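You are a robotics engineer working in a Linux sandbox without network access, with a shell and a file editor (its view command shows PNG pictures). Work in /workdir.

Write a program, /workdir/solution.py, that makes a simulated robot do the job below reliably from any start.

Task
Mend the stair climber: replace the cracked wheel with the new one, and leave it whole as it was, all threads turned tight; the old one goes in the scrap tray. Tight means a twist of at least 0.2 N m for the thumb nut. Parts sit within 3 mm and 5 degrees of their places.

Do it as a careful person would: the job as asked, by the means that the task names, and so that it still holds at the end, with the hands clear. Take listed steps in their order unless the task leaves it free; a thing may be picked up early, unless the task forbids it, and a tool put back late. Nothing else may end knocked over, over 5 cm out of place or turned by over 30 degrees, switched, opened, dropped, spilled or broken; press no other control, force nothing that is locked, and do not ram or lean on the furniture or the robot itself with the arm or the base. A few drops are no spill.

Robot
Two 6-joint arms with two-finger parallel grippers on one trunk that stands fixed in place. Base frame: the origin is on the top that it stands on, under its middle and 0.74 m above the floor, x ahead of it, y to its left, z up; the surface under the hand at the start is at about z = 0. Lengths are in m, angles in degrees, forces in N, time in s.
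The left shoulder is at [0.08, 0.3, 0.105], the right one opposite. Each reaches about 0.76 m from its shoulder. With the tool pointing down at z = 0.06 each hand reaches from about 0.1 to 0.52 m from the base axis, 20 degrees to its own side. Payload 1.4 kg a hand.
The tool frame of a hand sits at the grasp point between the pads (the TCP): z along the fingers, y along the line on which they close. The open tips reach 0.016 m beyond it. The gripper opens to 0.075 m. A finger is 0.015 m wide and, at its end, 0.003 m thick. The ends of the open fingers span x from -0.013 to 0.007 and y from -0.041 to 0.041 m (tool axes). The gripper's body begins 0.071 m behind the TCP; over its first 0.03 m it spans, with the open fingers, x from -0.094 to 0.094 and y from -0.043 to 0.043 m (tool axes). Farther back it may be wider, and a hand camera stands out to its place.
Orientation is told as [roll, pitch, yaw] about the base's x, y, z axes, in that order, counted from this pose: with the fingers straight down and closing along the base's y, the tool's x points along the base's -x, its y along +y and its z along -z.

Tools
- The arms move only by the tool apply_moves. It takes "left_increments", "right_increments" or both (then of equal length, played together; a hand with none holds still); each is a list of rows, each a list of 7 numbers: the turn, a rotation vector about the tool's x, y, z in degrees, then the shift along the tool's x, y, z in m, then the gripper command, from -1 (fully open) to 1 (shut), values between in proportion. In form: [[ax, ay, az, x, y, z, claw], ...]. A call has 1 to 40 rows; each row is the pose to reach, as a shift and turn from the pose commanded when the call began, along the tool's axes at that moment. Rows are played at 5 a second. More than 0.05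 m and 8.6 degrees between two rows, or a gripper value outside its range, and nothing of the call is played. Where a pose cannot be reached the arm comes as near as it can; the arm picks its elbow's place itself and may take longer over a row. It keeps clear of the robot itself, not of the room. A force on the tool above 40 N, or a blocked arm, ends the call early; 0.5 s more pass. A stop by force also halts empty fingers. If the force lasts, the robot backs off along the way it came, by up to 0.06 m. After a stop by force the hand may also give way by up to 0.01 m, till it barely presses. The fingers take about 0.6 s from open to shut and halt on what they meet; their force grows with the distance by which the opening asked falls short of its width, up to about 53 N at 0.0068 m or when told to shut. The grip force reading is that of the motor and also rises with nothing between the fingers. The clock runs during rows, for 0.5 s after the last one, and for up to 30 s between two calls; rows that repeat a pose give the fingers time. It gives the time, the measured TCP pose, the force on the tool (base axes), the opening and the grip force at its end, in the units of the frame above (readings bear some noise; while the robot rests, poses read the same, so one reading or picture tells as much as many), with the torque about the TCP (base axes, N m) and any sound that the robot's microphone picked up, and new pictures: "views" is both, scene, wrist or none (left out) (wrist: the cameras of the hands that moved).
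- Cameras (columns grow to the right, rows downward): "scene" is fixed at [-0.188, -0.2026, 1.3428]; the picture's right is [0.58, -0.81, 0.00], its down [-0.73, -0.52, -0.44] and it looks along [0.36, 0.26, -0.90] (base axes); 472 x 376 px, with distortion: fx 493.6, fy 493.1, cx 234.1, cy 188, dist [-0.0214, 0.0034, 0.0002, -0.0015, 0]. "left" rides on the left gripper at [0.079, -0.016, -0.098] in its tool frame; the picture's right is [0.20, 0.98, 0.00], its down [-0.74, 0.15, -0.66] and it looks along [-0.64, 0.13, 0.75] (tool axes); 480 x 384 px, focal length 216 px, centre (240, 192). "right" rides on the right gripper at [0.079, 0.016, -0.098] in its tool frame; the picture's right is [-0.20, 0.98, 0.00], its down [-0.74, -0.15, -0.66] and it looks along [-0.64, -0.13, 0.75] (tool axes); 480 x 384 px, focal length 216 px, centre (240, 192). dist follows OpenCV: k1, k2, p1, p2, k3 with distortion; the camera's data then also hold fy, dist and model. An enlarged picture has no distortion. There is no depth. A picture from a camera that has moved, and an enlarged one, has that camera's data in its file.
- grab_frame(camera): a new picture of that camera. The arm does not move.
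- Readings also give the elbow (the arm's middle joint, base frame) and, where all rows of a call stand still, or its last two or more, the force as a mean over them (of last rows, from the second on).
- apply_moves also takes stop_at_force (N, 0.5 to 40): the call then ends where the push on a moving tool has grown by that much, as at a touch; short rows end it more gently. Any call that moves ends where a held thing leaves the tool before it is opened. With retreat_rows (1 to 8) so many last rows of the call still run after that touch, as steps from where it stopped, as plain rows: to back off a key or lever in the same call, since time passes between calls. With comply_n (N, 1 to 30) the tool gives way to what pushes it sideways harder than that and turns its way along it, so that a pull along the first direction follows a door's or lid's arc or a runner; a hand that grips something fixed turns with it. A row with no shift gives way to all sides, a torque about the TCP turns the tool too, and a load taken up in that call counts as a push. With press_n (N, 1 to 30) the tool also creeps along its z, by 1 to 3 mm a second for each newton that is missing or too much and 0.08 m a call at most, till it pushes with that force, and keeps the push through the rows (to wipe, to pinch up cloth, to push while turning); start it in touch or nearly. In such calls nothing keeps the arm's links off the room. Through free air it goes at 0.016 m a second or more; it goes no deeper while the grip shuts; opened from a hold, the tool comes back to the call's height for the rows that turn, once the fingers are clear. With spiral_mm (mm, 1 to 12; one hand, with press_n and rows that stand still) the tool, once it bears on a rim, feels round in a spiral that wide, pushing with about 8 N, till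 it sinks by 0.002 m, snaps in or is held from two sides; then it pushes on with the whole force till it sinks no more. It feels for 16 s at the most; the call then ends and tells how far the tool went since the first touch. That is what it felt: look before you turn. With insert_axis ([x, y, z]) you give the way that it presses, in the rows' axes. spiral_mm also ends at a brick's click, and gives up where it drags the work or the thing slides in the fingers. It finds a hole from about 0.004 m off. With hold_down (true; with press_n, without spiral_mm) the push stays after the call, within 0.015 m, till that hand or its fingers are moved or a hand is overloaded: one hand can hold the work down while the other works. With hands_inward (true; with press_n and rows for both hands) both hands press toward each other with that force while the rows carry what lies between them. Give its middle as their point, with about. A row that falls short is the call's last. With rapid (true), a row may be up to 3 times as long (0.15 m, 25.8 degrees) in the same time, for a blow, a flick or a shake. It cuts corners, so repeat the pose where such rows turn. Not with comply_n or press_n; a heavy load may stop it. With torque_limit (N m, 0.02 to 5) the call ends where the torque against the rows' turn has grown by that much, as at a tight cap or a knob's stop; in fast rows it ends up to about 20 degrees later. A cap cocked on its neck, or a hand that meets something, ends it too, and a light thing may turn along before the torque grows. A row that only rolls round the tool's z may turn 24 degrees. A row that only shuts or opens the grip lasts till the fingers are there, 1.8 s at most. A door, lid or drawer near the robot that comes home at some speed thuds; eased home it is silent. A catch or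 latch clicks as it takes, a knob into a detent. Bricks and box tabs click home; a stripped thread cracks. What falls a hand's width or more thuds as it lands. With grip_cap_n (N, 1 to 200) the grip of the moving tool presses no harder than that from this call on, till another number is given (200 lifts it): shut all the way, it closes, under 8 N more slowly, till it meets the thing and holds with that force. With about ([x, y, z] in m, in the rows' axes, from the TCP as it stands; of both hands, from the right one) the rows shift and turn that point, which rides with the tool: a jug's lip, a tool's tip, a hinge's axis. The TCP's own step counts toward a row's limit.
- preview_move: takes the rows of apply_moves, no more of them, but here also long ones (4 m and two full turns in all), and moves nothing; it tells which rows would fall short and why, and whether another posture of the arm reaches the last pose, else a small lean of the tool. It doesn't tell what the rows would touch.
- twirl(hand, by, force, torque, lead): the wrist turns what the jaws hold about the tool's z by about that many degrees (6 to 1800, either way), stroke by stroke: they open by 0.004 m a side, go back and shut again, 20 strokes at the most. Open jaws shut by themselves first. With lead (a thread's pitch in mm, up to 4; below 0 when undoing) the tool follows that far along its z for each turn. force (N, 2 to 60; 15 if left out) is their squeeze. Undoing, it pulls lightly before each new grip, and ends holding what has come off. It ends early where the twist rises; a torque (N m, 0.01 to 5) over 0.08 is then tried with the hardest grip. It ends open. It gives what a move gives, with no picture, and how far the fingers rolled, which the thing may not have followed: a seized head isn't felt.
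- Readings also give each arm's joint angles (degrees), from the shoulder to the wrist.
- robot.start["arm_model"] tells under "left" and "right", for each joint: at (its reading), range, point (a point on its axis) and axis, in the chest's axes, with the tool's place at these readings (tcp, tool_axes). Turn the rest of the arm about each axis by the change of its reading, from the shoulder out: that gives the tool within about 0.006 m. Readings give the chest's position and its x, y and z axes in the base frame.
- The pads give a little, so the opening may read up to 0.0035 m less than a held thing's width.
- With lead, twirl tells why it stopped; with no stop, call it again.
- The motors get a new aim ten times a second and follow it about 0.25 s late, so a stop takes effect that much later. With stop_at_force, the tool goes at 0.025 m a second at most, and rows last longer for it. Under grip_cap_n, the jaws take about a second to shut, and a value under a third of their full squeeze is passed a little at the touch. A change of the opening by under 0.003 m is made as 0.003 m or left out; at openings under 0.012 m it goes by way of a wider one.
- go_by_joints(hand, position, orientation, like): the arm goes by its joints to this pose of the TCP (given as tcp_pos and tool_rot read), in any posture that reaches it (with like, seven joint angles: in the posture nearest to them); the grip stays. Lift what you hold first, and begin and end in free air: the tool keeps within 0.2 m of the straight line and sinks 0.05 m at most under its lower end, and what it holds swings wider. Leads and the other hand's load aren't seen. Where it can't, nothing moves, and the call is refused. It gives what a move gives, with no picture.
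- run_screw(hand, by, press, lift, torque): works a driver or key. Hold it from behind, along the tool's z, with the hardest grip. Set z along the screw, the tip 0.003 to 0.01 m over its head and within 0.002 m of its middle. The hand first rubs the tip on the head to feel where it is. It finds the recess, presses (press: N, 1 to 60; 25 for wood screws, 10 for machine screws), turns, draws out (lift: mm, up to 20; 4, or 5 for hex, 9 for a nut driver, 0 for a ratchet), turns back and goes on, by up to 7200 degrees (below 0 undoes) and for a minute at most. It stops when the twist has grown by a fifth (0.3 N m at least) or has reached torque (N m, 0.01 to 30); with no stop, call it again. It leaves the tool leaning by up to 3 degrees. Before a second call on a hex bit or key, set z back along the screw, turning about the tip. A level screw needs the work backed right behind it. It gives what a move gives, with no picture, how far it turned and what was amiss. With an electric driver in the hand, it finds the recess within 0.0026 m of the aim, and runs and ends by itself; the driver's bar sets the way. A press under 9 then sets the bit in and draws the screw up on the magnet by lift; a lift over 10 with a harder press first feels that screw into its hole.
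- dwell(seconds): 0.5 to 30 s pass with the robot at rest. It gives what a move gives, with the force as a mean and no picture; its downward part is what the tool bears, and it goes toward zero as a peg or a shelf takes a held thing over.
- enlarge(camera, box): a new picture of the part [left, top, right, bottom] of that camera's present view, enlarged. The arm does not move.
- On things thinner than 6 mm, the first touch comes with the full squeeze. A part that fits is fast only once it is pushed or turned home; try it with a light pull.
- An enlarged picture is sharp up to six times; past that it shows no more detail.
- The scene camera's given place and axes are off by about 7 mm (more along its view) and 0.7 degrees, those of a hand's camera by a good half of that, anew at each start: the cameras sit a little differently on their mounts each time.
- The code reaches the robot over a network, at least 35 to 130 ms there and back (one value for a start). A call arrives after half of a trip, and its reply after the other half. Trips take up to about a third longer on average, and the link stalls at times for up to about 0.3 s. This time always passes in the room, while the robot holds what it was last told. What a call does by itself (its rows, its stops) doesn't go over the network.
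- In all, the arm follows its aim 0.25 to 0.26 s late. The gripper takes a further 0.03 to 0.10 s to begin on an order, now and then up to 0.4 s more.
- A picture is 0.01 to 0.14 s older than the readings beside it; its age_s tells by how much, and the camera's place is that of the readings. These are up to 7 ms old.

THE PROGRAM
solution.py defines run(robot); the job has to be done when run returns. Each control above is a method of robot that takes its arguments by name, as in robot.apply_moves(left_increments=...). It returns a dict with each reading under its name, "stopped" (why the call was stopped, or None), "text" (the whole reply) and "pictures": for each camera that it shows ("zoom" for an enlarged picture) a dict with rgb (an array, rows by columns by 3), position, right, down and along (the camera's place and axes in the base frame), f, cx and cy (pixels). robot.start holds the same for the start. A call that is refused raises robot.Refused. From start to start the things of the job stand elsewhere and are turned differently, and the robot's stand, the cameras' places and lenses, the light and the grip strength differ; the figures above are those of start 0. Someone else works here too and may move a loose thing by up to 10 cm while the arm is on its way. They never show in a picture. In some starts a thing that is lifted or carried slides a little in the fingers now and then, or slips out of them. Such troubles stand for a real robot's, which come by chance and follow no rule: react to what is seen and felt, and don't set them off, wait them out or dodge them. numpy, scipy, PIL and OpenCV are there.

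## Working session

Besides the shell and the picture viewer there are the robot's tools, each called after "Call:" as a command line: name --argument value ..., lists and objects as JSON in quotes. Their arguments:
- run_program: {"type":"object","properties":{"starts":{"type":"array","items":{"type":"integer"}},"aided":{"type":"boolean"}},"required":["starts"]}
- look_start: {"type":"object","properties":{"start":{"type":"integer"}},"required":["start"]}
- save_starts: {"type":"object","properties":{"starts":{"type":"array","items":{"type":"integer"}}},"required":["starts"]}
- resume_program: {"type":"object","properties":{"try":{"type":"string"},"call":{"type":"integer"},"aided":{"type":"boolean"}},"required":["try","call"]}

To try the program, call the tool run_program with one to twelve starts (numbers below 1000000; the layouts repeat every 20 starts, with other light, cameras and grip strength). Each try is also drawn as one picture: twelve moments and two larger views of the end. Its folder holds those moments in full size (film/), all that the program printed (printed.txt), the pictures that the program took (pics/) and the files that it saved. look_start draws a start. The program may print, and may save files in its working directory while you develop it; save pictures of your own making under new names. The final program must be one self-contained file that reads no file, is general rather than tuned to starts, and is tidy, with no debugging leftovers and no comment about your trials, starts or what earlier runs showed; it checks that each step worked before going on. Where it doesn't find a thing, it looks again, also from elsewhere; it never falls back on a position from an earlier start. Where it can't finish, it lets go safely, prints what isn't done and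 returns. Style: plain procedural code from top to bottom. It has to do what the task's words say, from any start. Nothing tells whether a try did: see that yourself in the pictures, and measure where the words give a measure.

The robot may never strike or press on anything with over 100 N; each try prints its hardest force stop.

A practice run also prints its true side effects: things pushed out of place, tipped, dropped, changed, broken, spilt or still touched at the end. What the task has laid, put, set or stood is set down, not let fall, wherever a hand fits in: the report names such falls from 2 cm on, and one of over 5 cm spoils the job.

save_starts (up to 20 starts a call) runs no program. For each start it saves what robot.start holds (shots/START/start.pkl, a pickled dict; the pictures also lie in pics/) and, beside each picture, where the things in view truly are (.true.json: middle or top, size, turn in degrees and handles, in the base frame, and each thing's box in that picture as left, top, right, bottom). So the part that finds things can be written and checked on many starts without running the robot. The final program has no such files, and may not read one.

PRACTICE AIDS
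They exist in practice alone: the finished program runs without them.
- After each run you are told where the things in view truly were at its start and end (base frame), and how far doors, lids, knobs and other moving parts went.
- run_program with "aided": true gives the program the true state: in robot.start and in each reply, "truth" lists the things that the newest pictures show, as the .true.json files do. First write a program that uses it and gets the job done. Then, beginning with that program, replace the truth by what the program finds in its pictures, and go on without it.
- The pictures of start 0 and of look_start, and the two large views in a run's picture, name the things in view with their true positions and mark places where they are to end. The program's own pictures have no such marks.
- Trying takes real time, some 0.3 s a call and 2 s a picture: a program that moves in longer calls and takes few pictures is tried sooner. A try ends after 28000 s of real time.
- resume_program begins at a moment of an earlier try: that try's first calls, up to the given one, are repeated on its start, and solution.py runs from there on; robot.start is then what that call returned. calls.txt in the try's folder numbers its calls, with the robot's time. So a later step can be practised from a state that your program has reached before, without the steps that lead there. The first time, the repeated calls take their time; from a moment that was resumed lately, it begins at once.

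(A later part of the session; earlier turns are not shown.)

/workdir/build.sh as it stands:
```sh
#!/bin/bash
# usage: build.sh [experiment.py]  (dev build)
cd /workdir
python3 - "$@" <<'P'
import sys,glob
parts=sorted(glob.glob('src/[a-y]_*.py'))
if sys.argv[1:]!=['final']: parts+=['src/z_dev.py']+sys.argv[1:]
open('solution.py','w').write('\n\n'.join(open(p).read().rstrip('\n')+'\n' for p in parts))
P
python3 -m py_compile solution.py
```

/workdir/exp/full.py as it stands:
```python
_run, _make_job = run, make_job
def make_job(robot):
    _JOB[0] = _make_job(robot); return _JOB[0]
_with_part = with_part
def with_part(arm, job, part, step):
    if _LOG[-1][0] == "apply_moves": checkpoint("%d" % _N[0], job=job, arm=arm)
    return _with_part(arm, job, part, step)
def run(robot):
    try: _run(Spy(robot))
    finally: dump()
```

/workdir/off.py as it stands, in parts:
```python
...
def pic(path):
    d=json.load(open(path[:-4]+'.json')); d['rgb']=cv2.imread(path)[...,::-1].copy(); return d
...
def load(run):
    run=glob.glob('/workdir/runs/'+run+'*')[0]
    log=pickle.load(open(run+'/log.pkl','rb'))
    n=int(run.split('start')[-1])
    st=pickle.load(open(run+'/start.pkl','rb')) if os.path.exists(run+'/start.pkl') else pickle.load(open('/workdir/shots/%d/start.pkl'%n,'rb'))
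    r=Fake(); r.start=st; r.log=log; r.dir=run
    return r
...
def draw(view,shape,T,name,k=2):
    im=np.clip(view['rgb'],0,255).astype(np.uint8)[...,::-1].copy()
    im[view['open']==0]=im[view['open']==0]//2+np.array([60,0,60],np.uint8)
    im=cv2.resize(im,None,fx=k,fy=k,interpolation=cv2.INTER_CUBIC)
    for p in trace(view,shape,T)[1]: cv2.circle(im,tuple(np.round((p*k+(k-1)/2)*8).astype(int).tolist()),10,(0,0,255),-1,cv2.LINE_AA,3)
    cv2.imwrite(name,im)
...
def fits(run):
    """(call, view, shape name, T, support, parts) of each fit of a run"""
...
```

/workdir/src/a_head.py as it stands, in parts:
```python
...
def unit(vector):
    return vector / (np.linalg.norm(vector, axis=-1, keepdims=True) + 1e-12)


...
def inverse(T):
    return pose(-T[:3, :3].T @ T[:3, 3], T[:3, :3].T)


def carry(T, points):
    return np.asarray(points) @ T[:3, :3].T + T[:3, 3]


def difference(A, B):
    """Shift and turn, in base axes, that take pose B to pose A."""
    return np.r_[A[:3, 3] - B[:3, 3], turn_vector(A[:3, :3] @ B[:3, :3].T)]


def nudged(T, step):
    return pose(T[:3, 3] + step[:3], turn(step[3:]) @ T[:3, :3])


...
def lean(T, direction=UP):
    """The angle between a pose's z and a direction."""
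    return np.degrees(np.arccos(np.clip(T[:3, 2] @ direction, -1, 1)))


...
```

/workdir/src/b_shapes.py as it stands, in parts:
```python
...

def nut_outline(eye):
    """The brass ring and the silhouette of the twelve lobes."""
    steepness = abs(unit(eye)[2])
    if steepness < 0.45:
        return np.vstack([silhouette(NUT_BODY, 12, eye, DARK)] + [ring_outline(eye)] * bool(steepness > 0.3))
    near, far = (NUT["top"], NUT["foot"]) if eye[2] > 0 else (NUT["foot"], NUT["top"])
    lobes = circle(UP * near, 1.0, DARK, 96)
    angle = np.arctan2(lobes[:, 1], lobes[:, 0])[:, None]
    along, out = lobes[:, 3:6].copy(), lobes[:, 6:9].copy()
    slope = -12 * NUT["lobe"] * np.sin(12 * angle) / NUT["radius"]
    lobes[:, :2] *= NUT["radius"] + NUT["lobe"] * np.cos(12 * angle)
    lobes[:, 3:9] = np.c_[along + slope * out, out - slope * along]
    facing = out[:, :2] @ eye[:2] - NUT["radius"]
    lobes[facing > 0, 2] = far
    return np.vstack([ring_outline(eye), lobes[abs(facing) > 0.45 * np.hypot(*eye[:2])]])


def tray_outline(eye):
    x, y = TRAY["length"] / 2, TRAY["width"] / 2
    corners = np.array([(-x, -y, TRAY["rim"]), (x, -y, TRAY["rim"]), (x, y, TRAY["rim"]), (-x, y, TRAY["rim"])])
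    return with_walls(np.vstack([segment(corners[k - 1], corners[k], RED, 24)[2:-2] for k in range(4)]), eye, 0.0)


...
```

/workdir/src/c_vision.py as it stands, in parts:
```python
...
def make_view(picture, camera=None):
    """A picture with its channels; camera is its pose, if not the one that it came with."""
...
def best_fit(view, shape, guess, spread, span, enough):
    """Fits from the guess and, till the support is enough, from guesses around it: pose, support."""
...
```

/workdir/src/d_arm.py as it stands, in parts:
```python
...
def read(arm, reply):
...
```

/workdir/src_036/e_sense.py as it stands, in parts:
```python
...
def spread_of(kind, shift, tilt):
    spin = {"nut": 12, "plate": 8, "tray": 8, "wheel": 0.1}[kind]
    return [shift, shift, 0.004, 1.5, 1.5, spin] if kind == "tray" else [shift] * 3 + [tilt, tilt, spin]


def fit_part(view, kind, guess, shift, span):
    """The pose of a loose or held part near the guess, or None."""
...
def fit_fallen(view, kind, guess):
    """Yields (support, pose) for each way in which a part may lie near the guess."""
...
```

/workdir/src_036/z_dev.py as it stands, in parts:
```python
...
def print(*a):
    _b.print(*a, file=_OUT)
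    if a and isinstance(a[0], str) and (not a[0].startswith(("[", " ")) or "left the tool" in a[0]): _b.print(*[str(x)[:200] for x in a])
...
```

```bash
cd /workdir && cat off.py | head -70; cat t.py | head -30
```

```text
"""offline helpers"""
import glob, pickle, json, cv2, numpy as np, os
for p in sorted(glob.glob('/workdir/src/[a-y]_*.py')): exec(open(p).read())
np.set_printoptions(precision=2, suppress=True, linewidth=200)
def pic(path):
    d=json.load(open(path[:-4]+'.json')); d['rgb']=cv2.imread(path)[...,::-1].copy(); return d
class Fake: pass
def load(run):
    run=glob.glob('/workdir/runs/'+run+'*')[0]
    log=pickle.load(open(run+'/log.pkl','rb'))
    n=int(run.split('start')[-1])
    st=pickle.load(open(run+'/start.pkl','rb')) if os.path.exists(run+'/start.pkl') else pickle.load(open('/workdir/shots/%d/start.pkl'%n,'rb'))
    r=Fake(); r.start=st; r.log=log; r.dir=run
    return r
def at_call(r,arm,n):
    """arm state and picture at call n"""
    for name,k,rep in r.log[:n]:
        if arm['side']+'_tcp_pos' in rep: last=rep
    read(arm,last)
    k=sum(name in('enlarge','grab_frame') for name,_,_ in r.log[:n])
    return pic([f for f in sorted(glob.glob(r.dir+'/pics/*.png'),key=lambda f:int(os.path.basename(f).split('_')[0])) if not os.path.basename(f).startswith('000')][k-1])
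def draw(view,shape,T,name,k=2):
    im=np.clip(view['rgb'],0,255).astype(np.uint8)[...,::-1].copy()
    im[view['open']==0]=im[view['open']==0]//2+np.array([60,0,60],np.uint8)
    im=cv2.resize(im,None,fx=k,fy=k,interpolation=cv2.INTER_CUBIC)
    for p in trace(view,shape,T)[1]: cv2.circle(im,tuple(np.round((p*k+(k-1)/2)*8).astype(int).tolist()),10,(0,0,255),-1,cv2.LINE_AA,3)
    cv2.imwrite(name,im)
def aims(r,side,upto=None):
    """commanded joints and readings after each move"""
    arm=make_arm(r,side); T=forward(arm,arm['q'])[0]; out=[]
    for n,(name,k,rep) in enumerate(r.log[:upto],1):
        if name=='apply_moves' and side+'_increments' in k:
            row=np.array(k[side+'_increments'][-1]); T=T@pose(row[3:6],turn(np.radians(row[:3]))); read(arm,rep)
            if rep['stopped']: T=forward(arm,arm['q'])[0]
            out.append((n,solve(arm,T,arm['q']),arm['q'].copy(),rep))
    return out
class Replay:
    def __init__(s,r):
        s.start=r.start; s.log=r.log; s.n=0; s.k=0; s.Refused=Exception
        s.files=[f for f in sorted(glob.glob(r.dir+'/pics/*.png'),key=lambda f:int(os.path.basename(f).split('_')[0])) if not os.path.basename(f).startswith('000')]
    def __getattr__(s,name):
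        def call(**k):
            nm,kk,rep=s.log[s.n]; s.n+=1; assert nm==name,(nm,name,s.n); rep=dict(rep)
            if name in('enlarge','grab_frame'): rep['pictures']={'zoom':pic(s.files[s.k])}; s.k+=1
            return rep
        return call
def fits(run):
    """(call, view, shape name, T, support, parts) of each fit of a run"""
    run=glob.glob('/workdir/runs/'+run+'*')[0]
    log=pickle.load(open(run+'/log.pkl','rb')); F=pickle.load(open(run+'/fits.pkl','rb'))
    files=[f for f in sorted(glob.glob(run+'/pics/*.png'),key=lambda f:int(os.path.basename(f).split('_')[0])) if 'zoom' in os.path.basename(f)]
    calls=[n for n,(name,_,_) in enumerate(log,1) if name=='enlarge']
    first=F[0][0]; base=0
    if first>len(log) or os.path.exists(run+'/resumed'): pass
    base=min(f[0] for f in F)-calls[0] if min(f[0] for f in F)>30 else 0
    assert len(files)==len(calls),(len(files),len(calls))
    for n,meta,op,name,T,s,parts in F:
        def get(n=n,meta=meta,op=op):
            v=make_view(pic(files[calls.index(n-base)]),meta['camera']); v['open']=np.unpackbits(op)[:v['open'].size].reshape(v['open'].shape); return v
        yield n,get,name,T,s,parts
def marked(view,shape,T,size=(640,512)):
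    pts,px,nm,ch=trace(view,shape,T)
    reach=int(np.clip(round(0.0005*view['f']/np.median((pts-view['camera'][:3,3])@view['camera'][:3,2])),2,200))
    off,ok=edge_offsets(view,px,nm,ch,reach)
    im=np.clip(view['rgb'],0,255).astype(np.uint8)[...,::-1].copy(); im[view['open']==0]=im[view['open']==0]//2+np.array([60,0,60],np.uint8)
    k=size[0]/im.shape[1]; im=cv2.resize(im,size,interpolation=cv2.INTER_CUBIC)
    for p,o,g in zip(px,off,ok): cv2.circle(im,tuple(np.round((p*k+(k-1)/2)*8).astype(int).tolist()),14,(0,255,0) if g and abs(o)<reach/2 else (0,255,255) if g else (0,0,255),-1,cv2.LINE_AA,3)
    return im
def sheet(ims,cols,name='/workdir/m.png'):
    ims=list(ims)+[np.zeros_like(ims[0])]*(-len(ims)%cols)
from off import *
import time
for run,ck,p in (('036_start161','s98',(0.292,-0.224)),('036_start175','s101',(0.199,-0.08)),('036_start167','s121',(0.250,-0.194))):
    n,st=pickle.load(open('runs/%s/ck_%s.pkl'%(run,ck),'rb')); job,arm,part=st['job'],st['arm'],st['part']
    for flip in (0,1):
        where=pose((*p,0)) if not flip else pose((*p,0.015),DOWN)
        print(run,flip,[(round(c,1),round(lean(T,-UP))) for c,T in sorted(grasp_poses(arm,job,part,where),key=lambda e:e[0])[:4]])
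    arm['held']=part; arm['grasp']=pitched(20)@pose((0,0,0.005)); part['place']='hand'; t=time.time()
    s=choose_spot([arm],job,part); print('  spot',s,'%.1f s'%(time.time()-t),[(round(c,1),round(lean(T,-UP))) for c,T in sorted(placing_poses(arm,job,s),key=lambda e:e[0])[:2]],[(round(c,1),round(lean(T,-UP))) for c,T in sorted(grasp_poses(arm,job,part,pose(s+UP*0.015,DOWN)),key=lambda e:e[0])[:2]])
```

```bash
cd /workdir && cat > t.py <<'P'
from off import *
import re
run='runs/039_start167'
log=pickle.load(open(run+'/log.pkl','rb')); F=pickle.load(open(run+'/fits.pkl','rb'))
files=[f for f in sorted(glob.glob(run+'/pics/*.png'),key=lambda f:int(os.path.basename(f).split('_')[0])) if 'zoom' in os.path.basename(f)]
calls=[n for n,(name,_,_) in enumerate(log,122) if name=='enlarge']
print(len(files),len(calls))
files=files[-len(calls):]
D={128:([0.35,-12.99,-3.73],[0.75,0.12,0.6])}
lines=[l for l in open(run+'/log.txt') if ' fit ' in l]
seen=set()
for n,meta,op,name,T,s,parts in F:
    if name=='nut_outline' and n not in seen:
        seen.add(n)
        l=next(l for l in lines if l.startswith('[%d '%n)); v=[float(x) for x in re.findall(r'-?\d+\.\d*',l.split('fit')[1])][1:]
        guess=nudged(T,-np.r_[np.array(v[:3])/1000,np.radians(v[3:])])
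        view=make_view(pic(files[calls.index(n)]),meta['camera']); view['open']=np.unpackbits(op)[:view['open'].size].reshape(view['open'].shape)
        for span in (0.018,0.009,0.005,0):
            r=fit_part(view,'nut',guess,0.006,span)
            S,sup=best_fit(view,nut_outline,guess,spread_of('nut',0.006,1.5),span,0.7)
            print(n,span,None if r is None else (difference(r,guess)[:3]*1000,round(lean(r))),round(sup,2),difference(S,guess)[:3]*1000)
        print('fallen',[(round(s,2),round(lean(t))) for s,t in sorted(fit_fallen(view,'nut',guess),key=lambda e:-e[0])[:4]])
        draw(view,nut_outline,guess,'m%d.png'%n,1)
P
python3 t.py && python3 -c "
import cv2,numpy as np
cv2.imwrite('m.png',np.hstack([cv2.imread('m%d.png'%n) for n in (128,137,147)]))"
```

```text
17 17
128 0.018 None 0.36 [-6.57  4.18 -7.52]
128 0.009 None 0.36 [-6.57  4.18 -7.52]
128 0.005 (array([-2.94, -4.83,  0.39]), 1) 0.54 [-2.94 -4.83  0.39]
128 0 (array([-2.99, -4.23,  0.08]), 2) 0.55 [-2.99 -4.23  0.08]
fallen [(0.54, 1), (0.46, 4), (0.44, 3), (0.44, 3)]
137 0.018 None 0.47 [-2.98  2.98 -9.85]
137 0.009 None 0.47 [-2.99  2.76 -9.76]
137 0.005 None 0.48 [-2.98  3.07 -9.91]
137 0 None 0.42 [-2.96  2.87 -9.79]
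fallen [(0.47, 178), (0.46, 3), (0.46, 3), (0.46, 3)]
147 0.018 None 0.48 [ 2.54 -0.1  -9.64]
147 0.009 None 0.47 [ 2.53 -0.26 -9.54]
147 0.005 None 0.44 [ 2.52 -0.5  -9.42]
147 0 None 0.23 [ 2.36 -6.14 -4.48]
fallen [(0.38, 168), (0.35, 91), (0.34, 88), (0.33, 175)]
```

View /workdir/m.png

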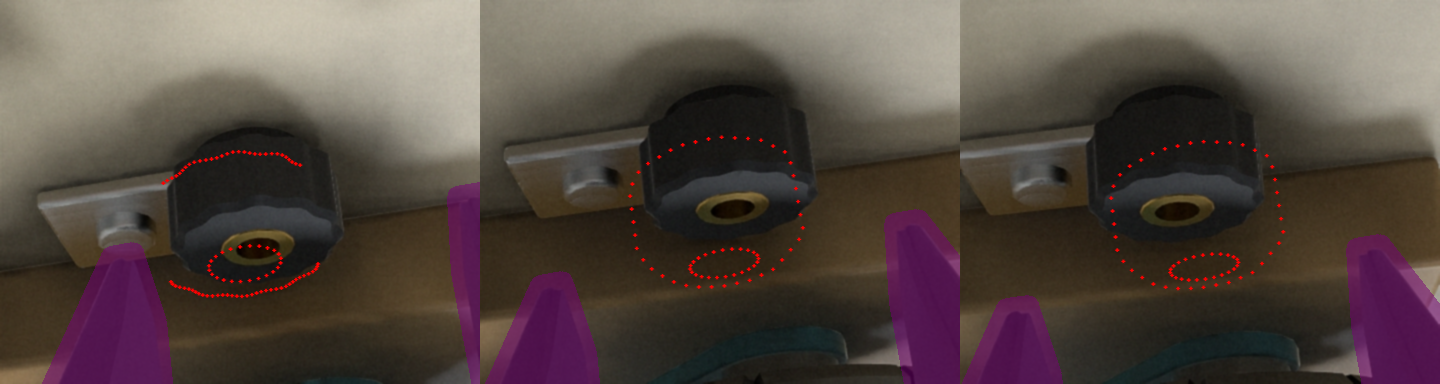

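```bash
cd /workdir && cp src/b_shapes.py /tmp/b.py && sed -i 's/if steepness < 0.45:/if steepness < 0.62:/' src/b_shapes.py && python3 t.py; python3 - <<'P'
from off import *
P
```

```text
17 17
128 0.018 (array([-2.71, -1.96, -1.27]), 1) 0.73 [-2.71 -1.96 -1.27]
128 0.009 (array([-2.71, -1.96, -1.27]), 1) 0.73 [-2.71 -1.96 -1.27]
128 0.005 (array([-2.71, -1.96, -1.27]), 1) 0.73 [-2.71 -1.96 -1.27]
128 0 (array([-2.79, -2.  , -1.23]), 1) 0.77 [-2.79 -2.   -1.23]
fallen [(0.77, 1), (0.7, 1), (0.67, 2), (0.64, 2)]
137 0.018 (array([ -3.07,  -4.18, -21.58]), 2) 0.47 [-2.98  2.98 -9.85]
137 0.009 (array([ -3.07,  -4.15, -21.6 ]), 2) 0.47 [-2.99  2.76 -9.76]
137 0.005 (array([ -3.06,  -4.1 , -21.62]), 2) 0.48 [-2.98  3.07 -9.91]
137 0 (array([ -3.05,  -4.17, -21.59]), 2) 0.42 [-2.96  2.87 -9.79]
fallen [(0.75, 2), (0.75, 2), (0.7, 2), (0.7, 2)]
147 0.018 (array([  2.07,  -6.95, -21.53]), 2) 0.48 [ 2.54 -0.1  -9.64]
147 0.009 (array([  2.13,  -7.11, -21.43]), 1) 0.47 [ 2.53 -0.26 -9.54]
147 0.005 (array([  2.19,  -6.77, -21.64]), 1) 0.44 [ 2.52 -0.5  -9.42]
147 0 (array([  2.17,  -7.03, -21.55]), 1) 0.23 [ 2.36 -6.14 -4.48]
fallen [(0.73, 1), (0.73, 1), (0.67, 1), (0.67, 1)]
```

```bash
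cd /workdir && cat > t.py <<'P'
from off import *
src=open('src/b_shapes.py').read(); i=src.index('def nut_outline'); j=src.index('def tray_outline')
exec(src[i:j].replace('0.62','0.45').replace('nut_outline','old_outline'))
for run in sorted(glob.glob('runs/03[0-6]_*')):
    try:
        k=0
        for n,get,name,T,s,parts in fits(os.path.basename(run)):
            if name!='nut_outline' or s<0.45: continue
            F=None
            v=get() if False else None
            meta=get.__defaults__[1]
            st=abs(unit(carry(inverse(T),meta['camera'][:3,3]))[2])
            if 0.45<st<0.66 and k<4:
                k+=1; v=get(); g=nudged(T,np.r_[0.002,-0.002,0.001,0,0,0])
                a,sa=best_fit(v,old_outline,g,spread_of('nut',0.005,1.5),0.012,0.7); b,sb=best_fit(v,nut_outline,g,spread_of('nut',0.005,1.5),0.012,0.7)
                print(run[5:],n,'steep %.2f was %.2f old %.2f new %.2f'%(st,s,sa,sb),difference(a,T)[:3]*1000,difference(b,T)[:3]*1000)
    except Exception as e: print(run,'skip',type(e).__name__)
P
python3 t.py 2>&1 | tail -50
```

```text
runs/031_start154 skip ValueError
036_start161 133 steep 0.60 was 0.68 old 0.69 new 0.83 [-0.01  0.    0.01] [-0.04  0.    0.06]
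036_start161 136 steep 0.58 was 0.65 old 0.66 new 0.86 [-0.04  0.    0.04] [0.04 0.01 0.02]
036_start161 138 steep 0.49 was 0.60 old 0.61 new 0.84 [-0.1  -0.01  0.06] [ 3.28 -0.09 -1.93]
036_start161 141 steep 0.57 was 0.70 old 0.69 new 0.88 [ 0.08  0.01 -0.08] [-0.03 -0.01  0.05]
036_start175 110 steep 0.51 was 0.71 old 0.71 new 0.89 [ 0.   -0.    0.01] [-0.03 -0.24  0.2 ]
036_start175 110 steep 0.59 was 0.54 old 0.53 new 0.39 [-0.75 -2.86  3.13] [-0.11 -0.6   1.11]
036_start175 113 steep 0.55 was 0.73 old 0.74 new 0.83 [ 0.01  0.   -0.01] [-0.08 -0.23  0.2 ]
036_start175 113 steep 0.63 was 0.57 old 0.49 new 0.49 [-0.64 -2.47  2.86] [-0.64 -2.47  2.86]
036_start183 335 steep 0.49 was 0.49 old 0.51 new 0.41 [ 0.68 -0.58 -0.36] [ 4.3  -3.76 -2.57]
036_start183 358 steep 0.63 was 0.76 old 0.75 new 0.75 [ 0.25 -0.01 -0.39] [ 0.25 -0.01 -0.39]
036_start183 358 steep 0.58 was 0.59 old 0.58 new 0.39 [ 0.06 -0.06 -0.02] [-0.26  0.02  0.93]
036_start183 360 steep 0.64 was 0.76 old 0.81 new 0.81 [ 0.13 -0.03 -0.21] [ 0.13 -0.03 -0.21]
```

```bash
cd /workdir && rm -f m1*.png && ./build.sh final && rm -rf src_041 && cp -r src src_041 && grep -c "" solution.py && grep -n "open(\|pickle\|truth" solution.py
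```

```text
1832
405:def is_open(view, pixels):
415:    outline = outline[is_open(view, project(view, outline[:, :3]))]
926:    points = points[is_open(view, project(view, points))]
```

Call:
run_program --starts '[200,201,202,203,204,205,206,207,208,209]'

```text
start 200: the program ran to its end; ended at 1008 s after 517 calls; force stops 0; side effects: none; picture: runs/041_start200/film.png
truly, at the start (base frame, m): wheel middle [0.15, 0.097, 0.02], turned 31.0 degrees; wheel middle [0.389, 0.21, 0.045], turned -90.0 degrees; wheel middle [0.308, 0.257, 0.045], turned -90.0 degrees; star plate middle [0.348, 0.21, 0.08], turned -90.0 degrees; thumb nut middle [0.389, 0.21, 0.078], turned -90.0 degrees; thumb nut middle [0.308, 0.257, 0.078], turned -90.0 degrees; thumb nut middle [0.308, 0.163, 0.078], turned -90.0 degrees; cracked wheel middle [0.308, 0.163, 0.045], turned -90.0 degrees; scrap tray top [0.33, -0.125, 0.004], turned -90.0 degrees; stock carton middle [0.475, -0.355, 0.025], turned -89.0 degrees; stock carton middle [0.285, -0.355, 0.025], turned -91.0 degrees; scrap tray middle [0.33, -0.125, 0.018], turned -90.0 degrees; stock carton middle [0.665, -0.355, 0.025], turned -91.0 degrees; leaflet middle [0.645, 0.123, 0.133], turned -91.0 degrees
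truly, at the end (base frame, m): wheel middle [0.308, 0.163, 0.045], turned 71.0 degrees; wheel middle [0.389, 0.21, 0.045], turned -90.0 degrees; wheel middle [0.308, 0.257, 0.045], turned -90.0 degrees; star plate middle [0.349, 0.21, 0.079], turned -90.0 degrees; thumb nut middle [0.389, 0.21, 0.078], turned 21.0 degrees; thumb nut middle [0.308, 0.257, 0.078], turned -21.0 degrees; thumb nut middle [0.308, 0.163, 0.078], turned 38.0 degrees; cracked wheel middle [0.331, -0.126, 0.024], turned 152.0 degrees; scrap tray top [0.33, -0.125, 0.004], turned -90.0 degrees; stock carton middle [0.475, -0.355, 0.025], turned -89.0 degrees; stock carton middle [0.285, -0.355, 0.025], turned -91.0 degrees; scrap tray middle [0.33, -0.125, 0.018], turned -90.0 degrees; stock carton middle [0.665, -0.355, 0.025], turned -91.0 degrees; leaflet middle [0.645, 0.123, 0.133], turned -91.0 degrees
The stair climber is mended.

start 201: the program ran to its end; ended at 930 s after 509 calls; force stops 0; side effects: none; picture: runs/041_start201/film.png
truly, at the start (base frame, m): wheel middle [0.197, -0.24, 0.02], turned -98.0 degrees; wheel middle [0.339, -0.09, 0.045], turned -90.0 degrees; wheel middle [0.258, -0.043, 0.045], turned -90.0 degrees; star plate middle [0.298, -0.09, 0.08], turned -90.0 degrees; thumb nut middle [0.339, -0.09, 0.078], turned -90.0 degrees; thumb nut middle [0.258, -0.043, 0.078], turned -90.0 degrees; thumb nut middle [0.258, -0.137, 0.078], turned -90.0 degrees; cracked wheel middle [0.258, -0.137, 0.045], turned -90.0 degrees; scrap tray top [0.28, -0.425, 0.004], turned -90.0 degrees; stock carton middle [0.425, 0.475, 0.025], turned -91.0 degrees; scrap tray middle [0.28, -0.425, 0.018], turned -90.0 degrees; stock carton middle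 [0.235, 0.475, 0.025], turned -89.0 degrees; stock carton middle [0.615, 0.475, 0.025], turned -89.0 degrees; leaflet middle [0.57, -0.043, 0.133], turned -96.0 degrees; stock carton middle [0.425, -0.655, 0.025], turned -89.0 degrees; stock carton middle [0.235, -0.655, 0.025], turned -91.0 degrees
truly, at the end (base frame, m): wheel middle [0.258, -0.137, 0.045], turned -111.0 degrees; wheel middle [0.339, -0.09, 0.045], turned -90.0 degrees; wheel middle [0.258, -0.043, 0.045], turned -90.0 degrees; star plate middle [0.298, -0.09, 0.079], turned -90.0 degrees; thumb nut middle [0.339, -0.09, 0.078], turned 51.0 degrees; thumb nut middle [0.258, -0.043, 0.078], turned 27.0 degrees; thumb nut middle [0.258, -0.137, 0.078], turned 30.0 degrees; cracked wheel middle [0.279, -0.423, 0.024], turned -156.0 degrees; scrap tray top [0.28, -0.425, 0.004], turned -90.0 degrees; stock carton middle [0.425, 0.475, 0.025], turned -91.0 degrees; scrap tray middle [0.28, -0.425, 0.018], turned -90.0 degrees; stock carton middle [0.235, 0.475, 0.025], turned -89.0 degrees; stock carton middle [0.615, 0.475, 0.025], turned -89.0 degrees; leaflet middle [0.57, -0.043, 0.133], turned -96.0 degrees; stock carton middle [0.425, -0.655, 0.025], turned -89.0 degrees; stock carton middle [0.235, -0.655, 0.025], turned -91.0 degrees
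The stair climber is mended.

start 202: the program ran to its end; ended at 332 s after 148 calls; force stops 0; side effects: none; picture: runs/041_start202/film.png
truly, at the start (base frame, m): wheel middle [0.256, -0.244, 0.02], turned -130.0 degrees; wheel middle [0.389, -0.09, 0.045], turned -90.0 degrees; wheel middle [0.308, -0.043, 0.045], turned -90.0 degrees; star plate middle [0.348, -0.09, 0.08], turned -90.0 degrees; thumb nut middle [0.389, -0.09, 0.078], turned -90.0 degrees; thumb nut middle [0.308, -0.043, 0.078], turned -90.0 degrees; thumb nut middle [0.308, -0.137, 0.078], turned -90.0 degrees; cracked wheel middle [0.308, -0.137, 0.045], turned -90.0 degrees; scrap tray top [0.33, -0.425, 0.004], turned -90.0 degrees; scrap tray middle [0.33, -0.425, 0.018], turned -90.0 degrees; stock carton middle [0.475, 0.475, 0.025], turned -91.0 degrees; stock carton middle [0.285, 0.475, 0.025], turned -89.0 degrees; leaflet middle [0.611, -0.163, 0.133], turned -94.0 degrees; stock carton middle [0.665, 0.475, 0.025], turned -89.0 degrees; stock carton middle [0.475, -0.655, 0.025], turned -89.0 degrees; stock carton middle [0.285, -0.655, 0.025], turned -91.0 degrees
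truly, at the end (base frame, m): wheel middle [0.256, -0.244, 0.02], turned -130.0 degrees; wheel middle [0.389, -0.09, 0.045], turned -90.0 degrees; wheel middle [0.308, -0.043, 0.045], turned -90.0 degrees; star plate middle [0.348, -0.09, 0.08], turned -90.0 degrees; thumb nut middle [0.212, 0.023, 0.008], turned -70.0 degrees; thumb nut middle [0.376, -0.266, 0.008], turned -113.0 degrees; thumb nut middle [0.308, -0.137, 0.084], turned 44.0 degrees; cracked wheel middle [0.308, -0.137, 0.045], turned -90.0 degrees; scrap tray top [0.33, -0.425, 0.004], turned -90.0 degrees; scrap tray middle [0.33, -0.425, 0.018], turned -90.0 degrees; stock carton middle [0.475, 0.475, 0.025], turned -91.0 degrees; stock carton middle [0.285, 0.475, 0.025], turned -89.0 degrees; leaflet middle [0.611, -0.163, 0.133], turned -94.0 degrees; stock carton middle [0.665, 0.475, 0.025], turned -89.0 degrees; stock carton middle [0.475, -0.655, 0.025], turned -89.0 degrees; stock carton middle [0.285, -0.655, 0.025], turned -91.0 degrees
Stopped: a nut has left its stud
Not done: the cracked wheel isn't in the tray; the new wheel isn't on; not all nuts are tight

start 203: the program ran to its end; ended at 964 s after 511 calls; force stops 0; side effects: none; picture: runs/041_start203/film.png
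truly, at the start (base frame, m): wheel middle [0.137, 0.095, 0.02], turned 0.0 degrees; wheel middle [0.389, 0.21, 0.045], turned -90.0 degrees; wheel middle [0.308, 0.257, 0.045], turned -90.0 degrees; star plate middle [0.348, 0.21, 0.08], turned -90.0 degrees; thumb nut middle [0.389, 0.21, 0.078], turned -90.0 degrees; thumb nut middle [0.308, 0.257, 0.078], turned -90.0 degrees; thumb nut middle [0.308, 0.163, 0.078], turned -90.0 degrees; cracked wheel middle [0.308, 0.163, 0.045], turned -90.0 degrees; scrap tray top [0.33, -0.125, 0.004], turned -90.0 degrees; stock carton middle [0.475, -0.355, 0.025], turned -89.0 degrees; stock carton middle [0.285, -0.355, 0.025], turned -91.0 degrees; leaflet middle [0.57, 0.32, 0.133], turned -89.0 degrees; scrap tray middle [0.33, -0.125, 0.018], turned -90.0 degrees; stock carton middle [0.665, -0.355, 0.025], turned -91.0 degrees
truly, at the end (base frame, m): wheel middle [0.308, 0.163, 0.045], turned 43.0 degrees; wheel middle [0.389, 0.21, 0.045], turned -90.0 degrees; wheel middle [0.308, 0.257, 0.045], turned -90.0 degrees; star plate middle [0.348, 0.21, 0.079], turned -90.0 degrees; thumb nut middle [0.389, 0.21, 0.078], turned 25.0 degrees; thumb nut middle [0.308, 0.257, 0.078], turned 25.0 degrees; thumb nut middle [0.308, 0.163, 0.078], turned 178.0 degrees; cracked wheel middle [0.329, -0.122, 0.024], turned 150.0 degrees; scrap tray top [0.33, -0.125, 0.004], turned -90.0 degrees; stock carton middle [0.475, -0.355, 0.025], turned -89.0 degrees; stock carton middle [0.285, -0.355, 0.025], turned -91.0 degrees; leaflet middle [0.57, 0.32, 0.133], turned -89.0 degrees; scrap tray middle [0.33, -0.125, 0.018], turned -90.0 degrees; stock carton middle [0.665, -0.355, 0.025], turned -91.0 degrees
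The stair climber is mended.

start 204: the program ran to its end; ended at 1068 s after 564 calls; force stops 0; side effects: none; picture: runs/041_start204/film.png
truly, at the start (base frame, m): wheel middle [0.275, -0.266, 0.02], turned 58.0 degrees; wheel middle [0.389, -0.09, 0.045], turned -90.0 degrees; wheel middle [0.308, -0.043, 0.045], turned -90.0 degrees; star plate middle [0.348, -0.09, 0.08], turned -90.0 degrees; thumb nut middle [0.389, -0.09, 0.078], turned -90.0 degrees; thumb nut middle [0.308, -0.043, 0.078], turned -90.0 degrees; thumb nut middle [0.308, -0.137, 0.078], turned -90.0 degrees; cracked wheel middle [0.308, -0.137, 0.045], turned -90.0 degrees; scrap tray top [0.33, -0.425, 0.004], turned -90.0 degrees; scrap tray middle [0.33, -0.425, 0.018], turned -90.0 degrees; stock carton middle [0.475, 0.475, 0.025], turned -91.0 degrees; stock carton middle [0.285, 0.475, 0.025], turned -89.0 degrees; leaflet middle [0.59, -0.049, 0.133], turned -76.0 degrees; stock carton middle [0.665, 0.475, 0.025], turned -89.0 degrees; stock carton middle [0.475, -0.655, 0.025], turned -89.0 degrees; stock carton middle [0.285, -0.655, 0.025], turned -91.0 degrees
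truly, at the end (base frame, m): wheel middle [0.308, -0.137, 0.045], turned 84.0 degrees; wheel middle [0.389, -0.09, 0.045], turned -90.0 degrees; wheel middle [0.308, -0.043, 0.045], turned -90.0 degrees; star plate middle [0.348, -0.09, 0.079], turned -90.0 degrees; thumb nut middle [0.389, -0.09, 0.078], turned -72.0 degrees; thumb nut middle [0.308, -0.043, 0.078], turned 16.0 degrees; thumb nut middle [0.308, -0.137, 0.078], turned 23.0 degrees; cracked wheel middle [0.33, -0.421, 0.024], turned -151.0 degrees; scrap tray top [0.33, -0.425, 0.004], turned -90.0 degrees; scrap tray middle [0.33, -0.425, 0.018], turned -90.0 degrees; stock carton middle [0.475, 0.475, 0.025], turned -91.0 degrees; stock carton middle [0.285, 0.475, 0.025], turned -89.0 degrees; leaflet middle [0.59, -0.049, 0.133], turned -76.0 degrees; stock carton middle [0.665, 0.475, 0.025], turned -89.0 degrees; stock carton middle [0.475, -0.655, 0.025], turned -89.0 degrees; stock carton middle [0.285, -0.655, 0.025], turned -91.0 degrees
The stair climber is mended.

start 205: the program ran to its end; ended at 952 s after 488 calls; force stops 0; side effects: none; picture: runs/041_start205/film.png
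truly, at the start (base frame, m): wheel middle [0.266, -0.243, 0.02], turned -114.0 degrees; wheel middle [0.389, -0.09, 0.045], turned -90.0 degrees; wheel middle [0.308, -0.043, 0.045], turned -90.0 degrees; star plate middle [0.348, -0.09, 0.08], turned -90.0 degrees; thumb nut middle [0.389, -0.09, 0.078], turned -90.0 degrees; thumb nut middle [0.308, -0.043, 0.078], turned -90.0 degrees; thumb nut middle [0.308, -0.137, 0.078], turned -90.0 degrees; cracked wheel middle [0.308, -0.137, 0.045], turned -90.0 degrees; scrap tray top [0.33, -0.425, 0.004], turned -90.0 degrees; scrap tray middle [0.33, -0.425, 0.018], turned -90.0 degrees; stock carton middle [0.475, 0.475, 0.025], turned -91.0 degrees; stock carton middle [0.285, 0.475, 0.025], turned -89.0 degrees; stock carton middle [0.665, 0.475, 0.025], turned -89.0 degrees; leaflet middle [0.587, 0.004, 0.133], turned -83.0 degrees; stock carton middle [0.475, -0.655, 0.025], turned -89.0 degrees; stock carton middle [0.285, -0.655, 0.025], turned -91.0 degrees
truly, at the end (base frame, m): wheel middle [0.308, -0.137, 0.045], turned -96.0 degrees; wheel middle [0.389, -0.09, 0.045], turned -90.0 degrees; wheel middle [0.308, -0.043, 0.045], turned -90.0 degrees; star plate middle [0.348, -0.09, 0.079], turned -90.0 degrees; thumb nut middle [0.389, -0.09, 0.078], turned 3.0 degrees; thumb nut middle [0.308, -0.043, 0.078], turned 12.0 degrees; thumb nut middle [0.308, -0.137, 0.078], turned 56.0 degrees; cracked wheel middle [0.33, -0.424, 0.024], turned -147.0 degrees; scrap tray top [0.33, -0.425, 0.004], turned -90.0 degrees; scrap tray middle [0.33, -0.425, 0.018], turned -90.0 degrees; stock carton middle [0.475, 0.475, 0.025], turned -91.0 degrees; stock carton middle [0.285, 0.475, 0.025], turned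 -89.0 degrees; stock carton middle [0.665, 0.475, 0.025], turned -89.0 degrees; leaflet middle [0.587, 0.004, 0.133], turned -83.0 degrees; stock carton middle [0.475, -0.655, 0.025], turned -89.0 degrees; stock carton middle [0.285, -0.655, 0.025], turned -91.0 degrees
The stair climber is mended.

start 206: the program ran to its end; ended at 1029 s after 546 calls; force stops 0; side effects: none; picture: runs/041_start206/film.png
truly, at the start (base frame, m): wheel middle [0.181, -0.243, 0.02], turned 170.0 degrees; wheel middle [0.389, -0.09, 0.045], turned -90.0 degrees; wheel middle [0.308, -0.043, 0.045], turned -90.0 degrees; star plate middle [0.348, -0.09, 0.08], turned -90.0 degrees; thumb nut middle [0.389, -0.09, 0.078], turned -90.0 degrees; thumb nut middle [0.308, -0.043, 0.078], turned -90.0 degrees; thumb nut middle [0.308, -0.137, 0.078], turned -90.0 degrees; cracked wheel middle [0.308, -0.137, 0.045], turned -90.0 degrees; scrap tray top [0.33, -0.425, 0.004], turned -90.0 degrees; scrap tray middle [0.33, -0.425, 0.018], turned -90.0 degrees; stock carton middle [0.475, 0.475, 0.025], turned -91.0 degrees; stock carton middle [0.285, 0.475, 0.025], turned -89.0 degrees; leaflet middle [0.585, 0.048, 0.133], turned -78.0 degrees; stock carton middle [0.665, 0.475, 0.025], turned -89.0 degrees; stock carton middle [0.475, -0.655, 0.025], turned -89.0 degrees; stock carton middle [0.285, -0.655, 0.025], turned -91.0 degrees
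truly, at the end (base frame, m): wheel middle [0.308, -0.137, 0.045], turned -151.0 degrees; wheel middle [0.389, -0.09, 0.045], turned -90.0 degrees; wheel middle [0.308, -0.043, 0.045], turned -90.0 degrees; star plate middle [0.348, -0.091, 0.079], turned -90.0 degrees; thumb nut middle [0.389, -0.09, 0.078], turned 7.0 degrees; thumb nut middle [0.308, -0.043, 0.078], turned 9.0 degrees; thumb nut middle [0.308, -0.137, 0.078], turned 28.0 degrees; cracked wheel middle [0.331, -0.424, 0.024], turned -147.0 degrees; scrap tray top [0.33, -0.425, 0.004], turned -90.0 degrees; scrap tray middle [0.33, -0.425, 0.018], turned -90.0 degrees; stock carton middle [0.475, 0.475, 0.025], turned -91.0 degrees; stock carton middle [0.285, 0.475, 0.025], turned -89.0 degrees; leaflet middle [0.585, 0.048, 0.133], turned -78.0 degrees; stock carton middle [0.665, 0.475, 0.025], turned -89.0 degrees; stock carton middle [0.475, -0.655, 0.025], turned -89.0 degrees; stock carton middle [0.285, -0.655, 0.025], turned -91.0 degrees
The stair climber is mended.

start 207: the program ran to its end; ended at 217 s after 99 calls; force stops 0; side effects: none; picture: runs/041_start207/film.png
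truly, at the start (base frame, m): wheel middle [0.346, -0.249, 0.02], turned -6.0 degrees; wheel middle [0.339, -0.09, 0.045], turned -90.0 degrees; wheel middle [0.258, -0.043, 0.045], turned -90.0 degrees; star plate middle [0.298, -0.09, 0.08], turned -90.0 degrees; thumb nut middle [0.339, -0.09, 0.078], turned -90.0 degrees; thumb nut middle [0.258, -0.043, 0.078], turned -90.0 degrees; thumb nut middle [0.258, -0.137, 0.078], turned -90.0 degrees; cracked wheel middle [0.258, -0.137, 0.045], turned -90.0 degrees; scrap tray top [0.28, -0.425, 0.004], turned -90.0 degrees; stock carton middle [0.425, 0.475, 0.025], turned -91.0 degrees; scrap tray middle [0.28, -0.425, 0.018], turned -90.0 degrees; stock carton middle [0.235, 0.475, 0.025], turned -89.0 degrees; stock carton middle [0.615, 0.475, 0.025], turned -89.0 degrees; leaflet middle [0.581, 0.001, 0.133], turned -94.0 degrees; stock carton middle [0.425, -0.655, 0.025], turned -89.0 degrees; stock carton middle [0.235, -0.655, 0.025], turned -91.0 degrees
truly, at the end (base frame, m): wheel middle [0.346, -0.249, 0.02], turned -6.0 degrees; wheel middle [0.339, -0.09, 0.045], turned -90.0 degrees; wheel middle [0.258, -0.043, 0.045], turned -90.0 degrees; star plate middle [0.298, -0.09, 0.08], turned -90.0 degrees; thumb nut middle [0.15, -0.088, 0.008], turned -36.0 degrees; thumb nut middle [0.258, -0.043, 0.084], turned -3.0 degrees; thumb nut middle [0.258, -0.137, 0.078], turned -90.0 degrees; cracked wheel middle [0.258, -0.137, 0.045], turned -90.0 degrees; scrap tray top [0.28, -0.425, 0.004], turned -90.0 degrees; stock carton middle [0.425, 0.475, 0.025], turned -91.0 degrees; scrap tray middle [0.28, -0.425, 0.018], turned -90.0 degrees; stock carton middle [0.235, 0.475, 0.025], turned -89.0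 degrees; stock carton middle [0.615, 0.475, 0.025], turned -89.0 degrees; leaflet middle [0.581, 0.001, 0.133], turned -94.0 degrees; stock carton middle [0.425, -0.655, 0.025], turned -89.0 degrees; stock carton middle [0.235, -0.655, 0.025], turned -91.0 degrees
Stopped: a nut has left its stud
Not done: the cracked wheel isn't in the tray; the new wheel isn't on; not all nuts are tight

start 208: the program ran to its end; ended at 1038 s after 559 calls; force stops 0; side effects: none; picture: runs/041_start208/film.png
truly, at the start (base frame, m): wheel middle [0.406, -0.274, 0.02], turned 144.0 degrees; wheel middle [0.389, -0.09, 0.045], turned -90.0 degrees; wheel middle [0.308, -0.043, 0.045], turned -90.0 degrees; star plate middle [0.348, -0.09, 0.08], turned -90.0 degrees; thumb nut middle [0.389, -0.09, 0.078], turned -90.0 degrees; thumb nut middle [0.308, -0.043, 0.078], turned -90.0 degrees; thumb nut middle [0.308, -0.137, 0.078], turned -90.0 degrees; cracked wheel middle [0.308, -0.137, 0.045], turned -90.0 degrees; scrap tray top [0.33, -0.425, 0.004], turned -90.0 degrees; scrap tray middle [0.33, -0.425, 0.018], turned -90.0 degrees; stock carton middle [0.475, 0.475, 0.025], turned -91.0 degrees; stock carton middle [0.285, 0.475, 0.025], turned -89.0 degrees; leaflet middle [0.621, -0.126, 0.133], turned -93.0 degrees; stock carton middle [0.665, 0.475, 0.025], turned -89.0 degrees; stock carton middle [0.475, -0.655, 0.025], turned -89.0 degrees; stock carton middle [0.285, -0.655, 0.025], turned -91.0 degrees
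truly, at the end (base frame, m): wheel middle [0.308, -0.137, 0.045], turned 173.0 degrees; wheel middle [0.389, -0.09, 0.045], turned -90.0 degrees; wheel middle [0.308, -0.043, 0.045], turned -90.0 degrees; star plate middle [0.348, -0.091, 0.079], turned -90.0 degrees; thumb nut middle [0.389, -0.09, 0.078], turned 8.0 degrees; thumb nut middle [0.308, -0.043, 0.078], turned 25.0 degrees; thumb nut middle [0.308, -0.137, 0.078], turned 2.0 degrees; cracked wheel middle [0.329, -0.424, 0.024], turned -146.0 degrees; scrap tray top [0.33, -0.425, 0.004], turned -90.0 degrees; scrap tray middle [0.33, -0.425, 0.018], turned -90.0 degrees; stock carton middle [0.475, 0.475, 0.025], turned -91.0 degrees; stock carton middle [0.285, 0.475, 0.025], turned -89.0 degrees; leaflet middle [0.621, -0.126, 0.133], turned -93.0 degrees; stock carton middle [0.665, 0.475, 0.025], turned -89.0 degrees; stock carton middle [0.475, -0.655, 0.025], turned -89.0 degrees; stock carton middle [0.285, -0.655, 0.025], turned -91.0 degrees
The stair climber is mended.

start 209: the program ran to its end; ended at 899 s after 470 calls; force stops 0; side effects: none; picture: runs/041_start209/film.png
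truly, at the start (base frame, m): wheel middle [0.346, -0.271, 0.02], turned 69.0 degrees; wheel middle [0.339, -0.09, 0.045], turned -90.0 degrees; wheel middle [0.258, -0.043, 0.045], turned -90.0 degrees; star plate middle [0.298, -0.09, 0.08], turned -90.0 degrees; thumb nut middle [0.339, -0.09, 0.078], turned -90.0 degrees; thumb nut middle [0.258, -0.043, 0.078], turned -90.0 degrees; thumb nut middle [0.258, -0.137, 0.078], turned -90.0 degrees; cracked wheel middle [0.258, -0.137, 0.045], turned -90.0 degrees; stock carton middle [0.425, 0.475, 0.025], turned -91.0 degrees; scrap tray middle [0.28, -0.425, 0.018], turned -90.0 degrees; stock carton middle [0.235, 0.475, 0.025], turned -89.0 degrees; stock carton middle [0.615, 0.475, 0.025], turned -89.0 degrees; leaflet middle [0.57, -0.023, 0.133], turned -96.0 degrees; stock carton middle [0.425, -0.655, 0.025], turned -89.0 degrees; stock carton middle [0.235, -0.655, 0.025], turned -91.0 degrees; stock carton middle [0.615, -0.655, 0.025], turned -91.0 degrees
truly, at the end (base frame, m): wheel middle [0.258, -0.136, 0.045], turned 103.0 degrees; wheel middle [0.339, -0.09, 0.045], turned -90.0 degrees; wheel middle [0.258, -0.043, 0.045], turned -90.0 degrees; star plate middle [0.298, -0.09, 0.079], turned -90.0 degrees; thumb nut middle [0.339, -0.09, 0.078], turned 26.0 degrees; thumb nut middle [0.258, -0.043, 0.078], turned -1.0 degrees; thumb nut middle [0.258, -0.137, 0.078], turned 33.0 degrees; cracked wheel middle [0.28, -0.424, 0.024], turned -154.0 degrees; stock carton middle [0.425, 0.475, 0.025], turned -91.0 degrees; scrap tray middle [0.28, -0.425, 0.018], turned -90.0 degrees; stock carton middle [0.235, 0.475, 0.025], turned -89.0 degrees; stock carton middle [0.615, 0.475, 0.025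], turned -89.0 degrees; leaflet middle [0.57, -0.023, 0.133], turned -96.0 degrees; stock carton middle [0.425, -0.655, 0.025], turned -89.0 degrees; stock carton middle [0.235, -0.655, 0.025], turned -91.0 degrees; stock carton middle [0.615, -0.655, 0.025], turned -91.0 degrees
The stair climber is mended.
```

```bash
cd /workdir; for s in 202 207; do tail -14 runs/041_start$s/calls.txt | cut -c1-330; ls runs/041_start$s/pics | grep png | sort -n | tail -4; echo; done
```

```text
135 298.8 s enlarge
136 302.7 s apply_moves
137 306.6 s apply_moves
138 306.6 s enlarge
139 310.5 s apply_moves
140 314.3 s apply_moves
141 314.4 s enlarge
142 318.5 s apply_moves
143 322.3 s apply_moves
144 322.4 s enlarge
145 325.4 s apply_moves
146 326.6 s apply_moves
147 328.1 s apply_moves
148 332.0 s apply_moves
166_zoom.png
169_zoom.png
172_zoom.png
176_zoom.png

86 183.4 s enlarge
87 187.2 s apply_moves
88 191.0 s apply_moves
89 191.2 s enlarge
90 195.0 s apply_moves
91 198.8 s apply_moves
92 198.8 s enlarge
93 202.7 s apply_moves
94 206.7 s apply_moves
95 206.7 s enlarge
96 209.8 s apply_moves
97 211.0 s apply_moves
98 212.5 s apply_moves
99 217.4 s apply_moves
108_zoom.png
112_zoom.png
116_zoom.png
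119_zoom.png
```

View /workdir/runs/041_start207/film.png

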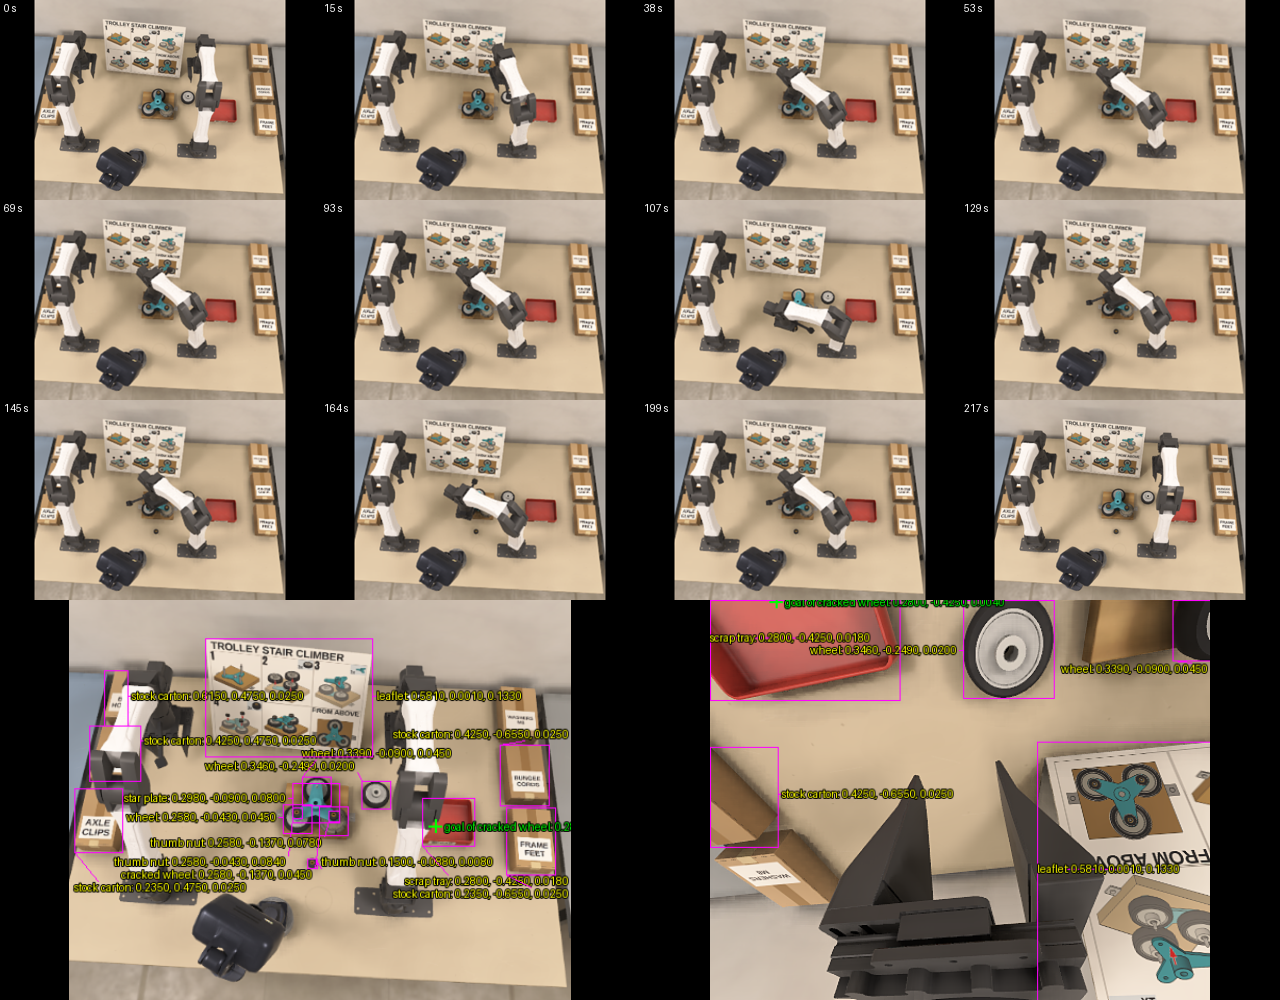

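```bash
cd /workdir && ./build.sh exp/full.py
```

```text
(no output)
```

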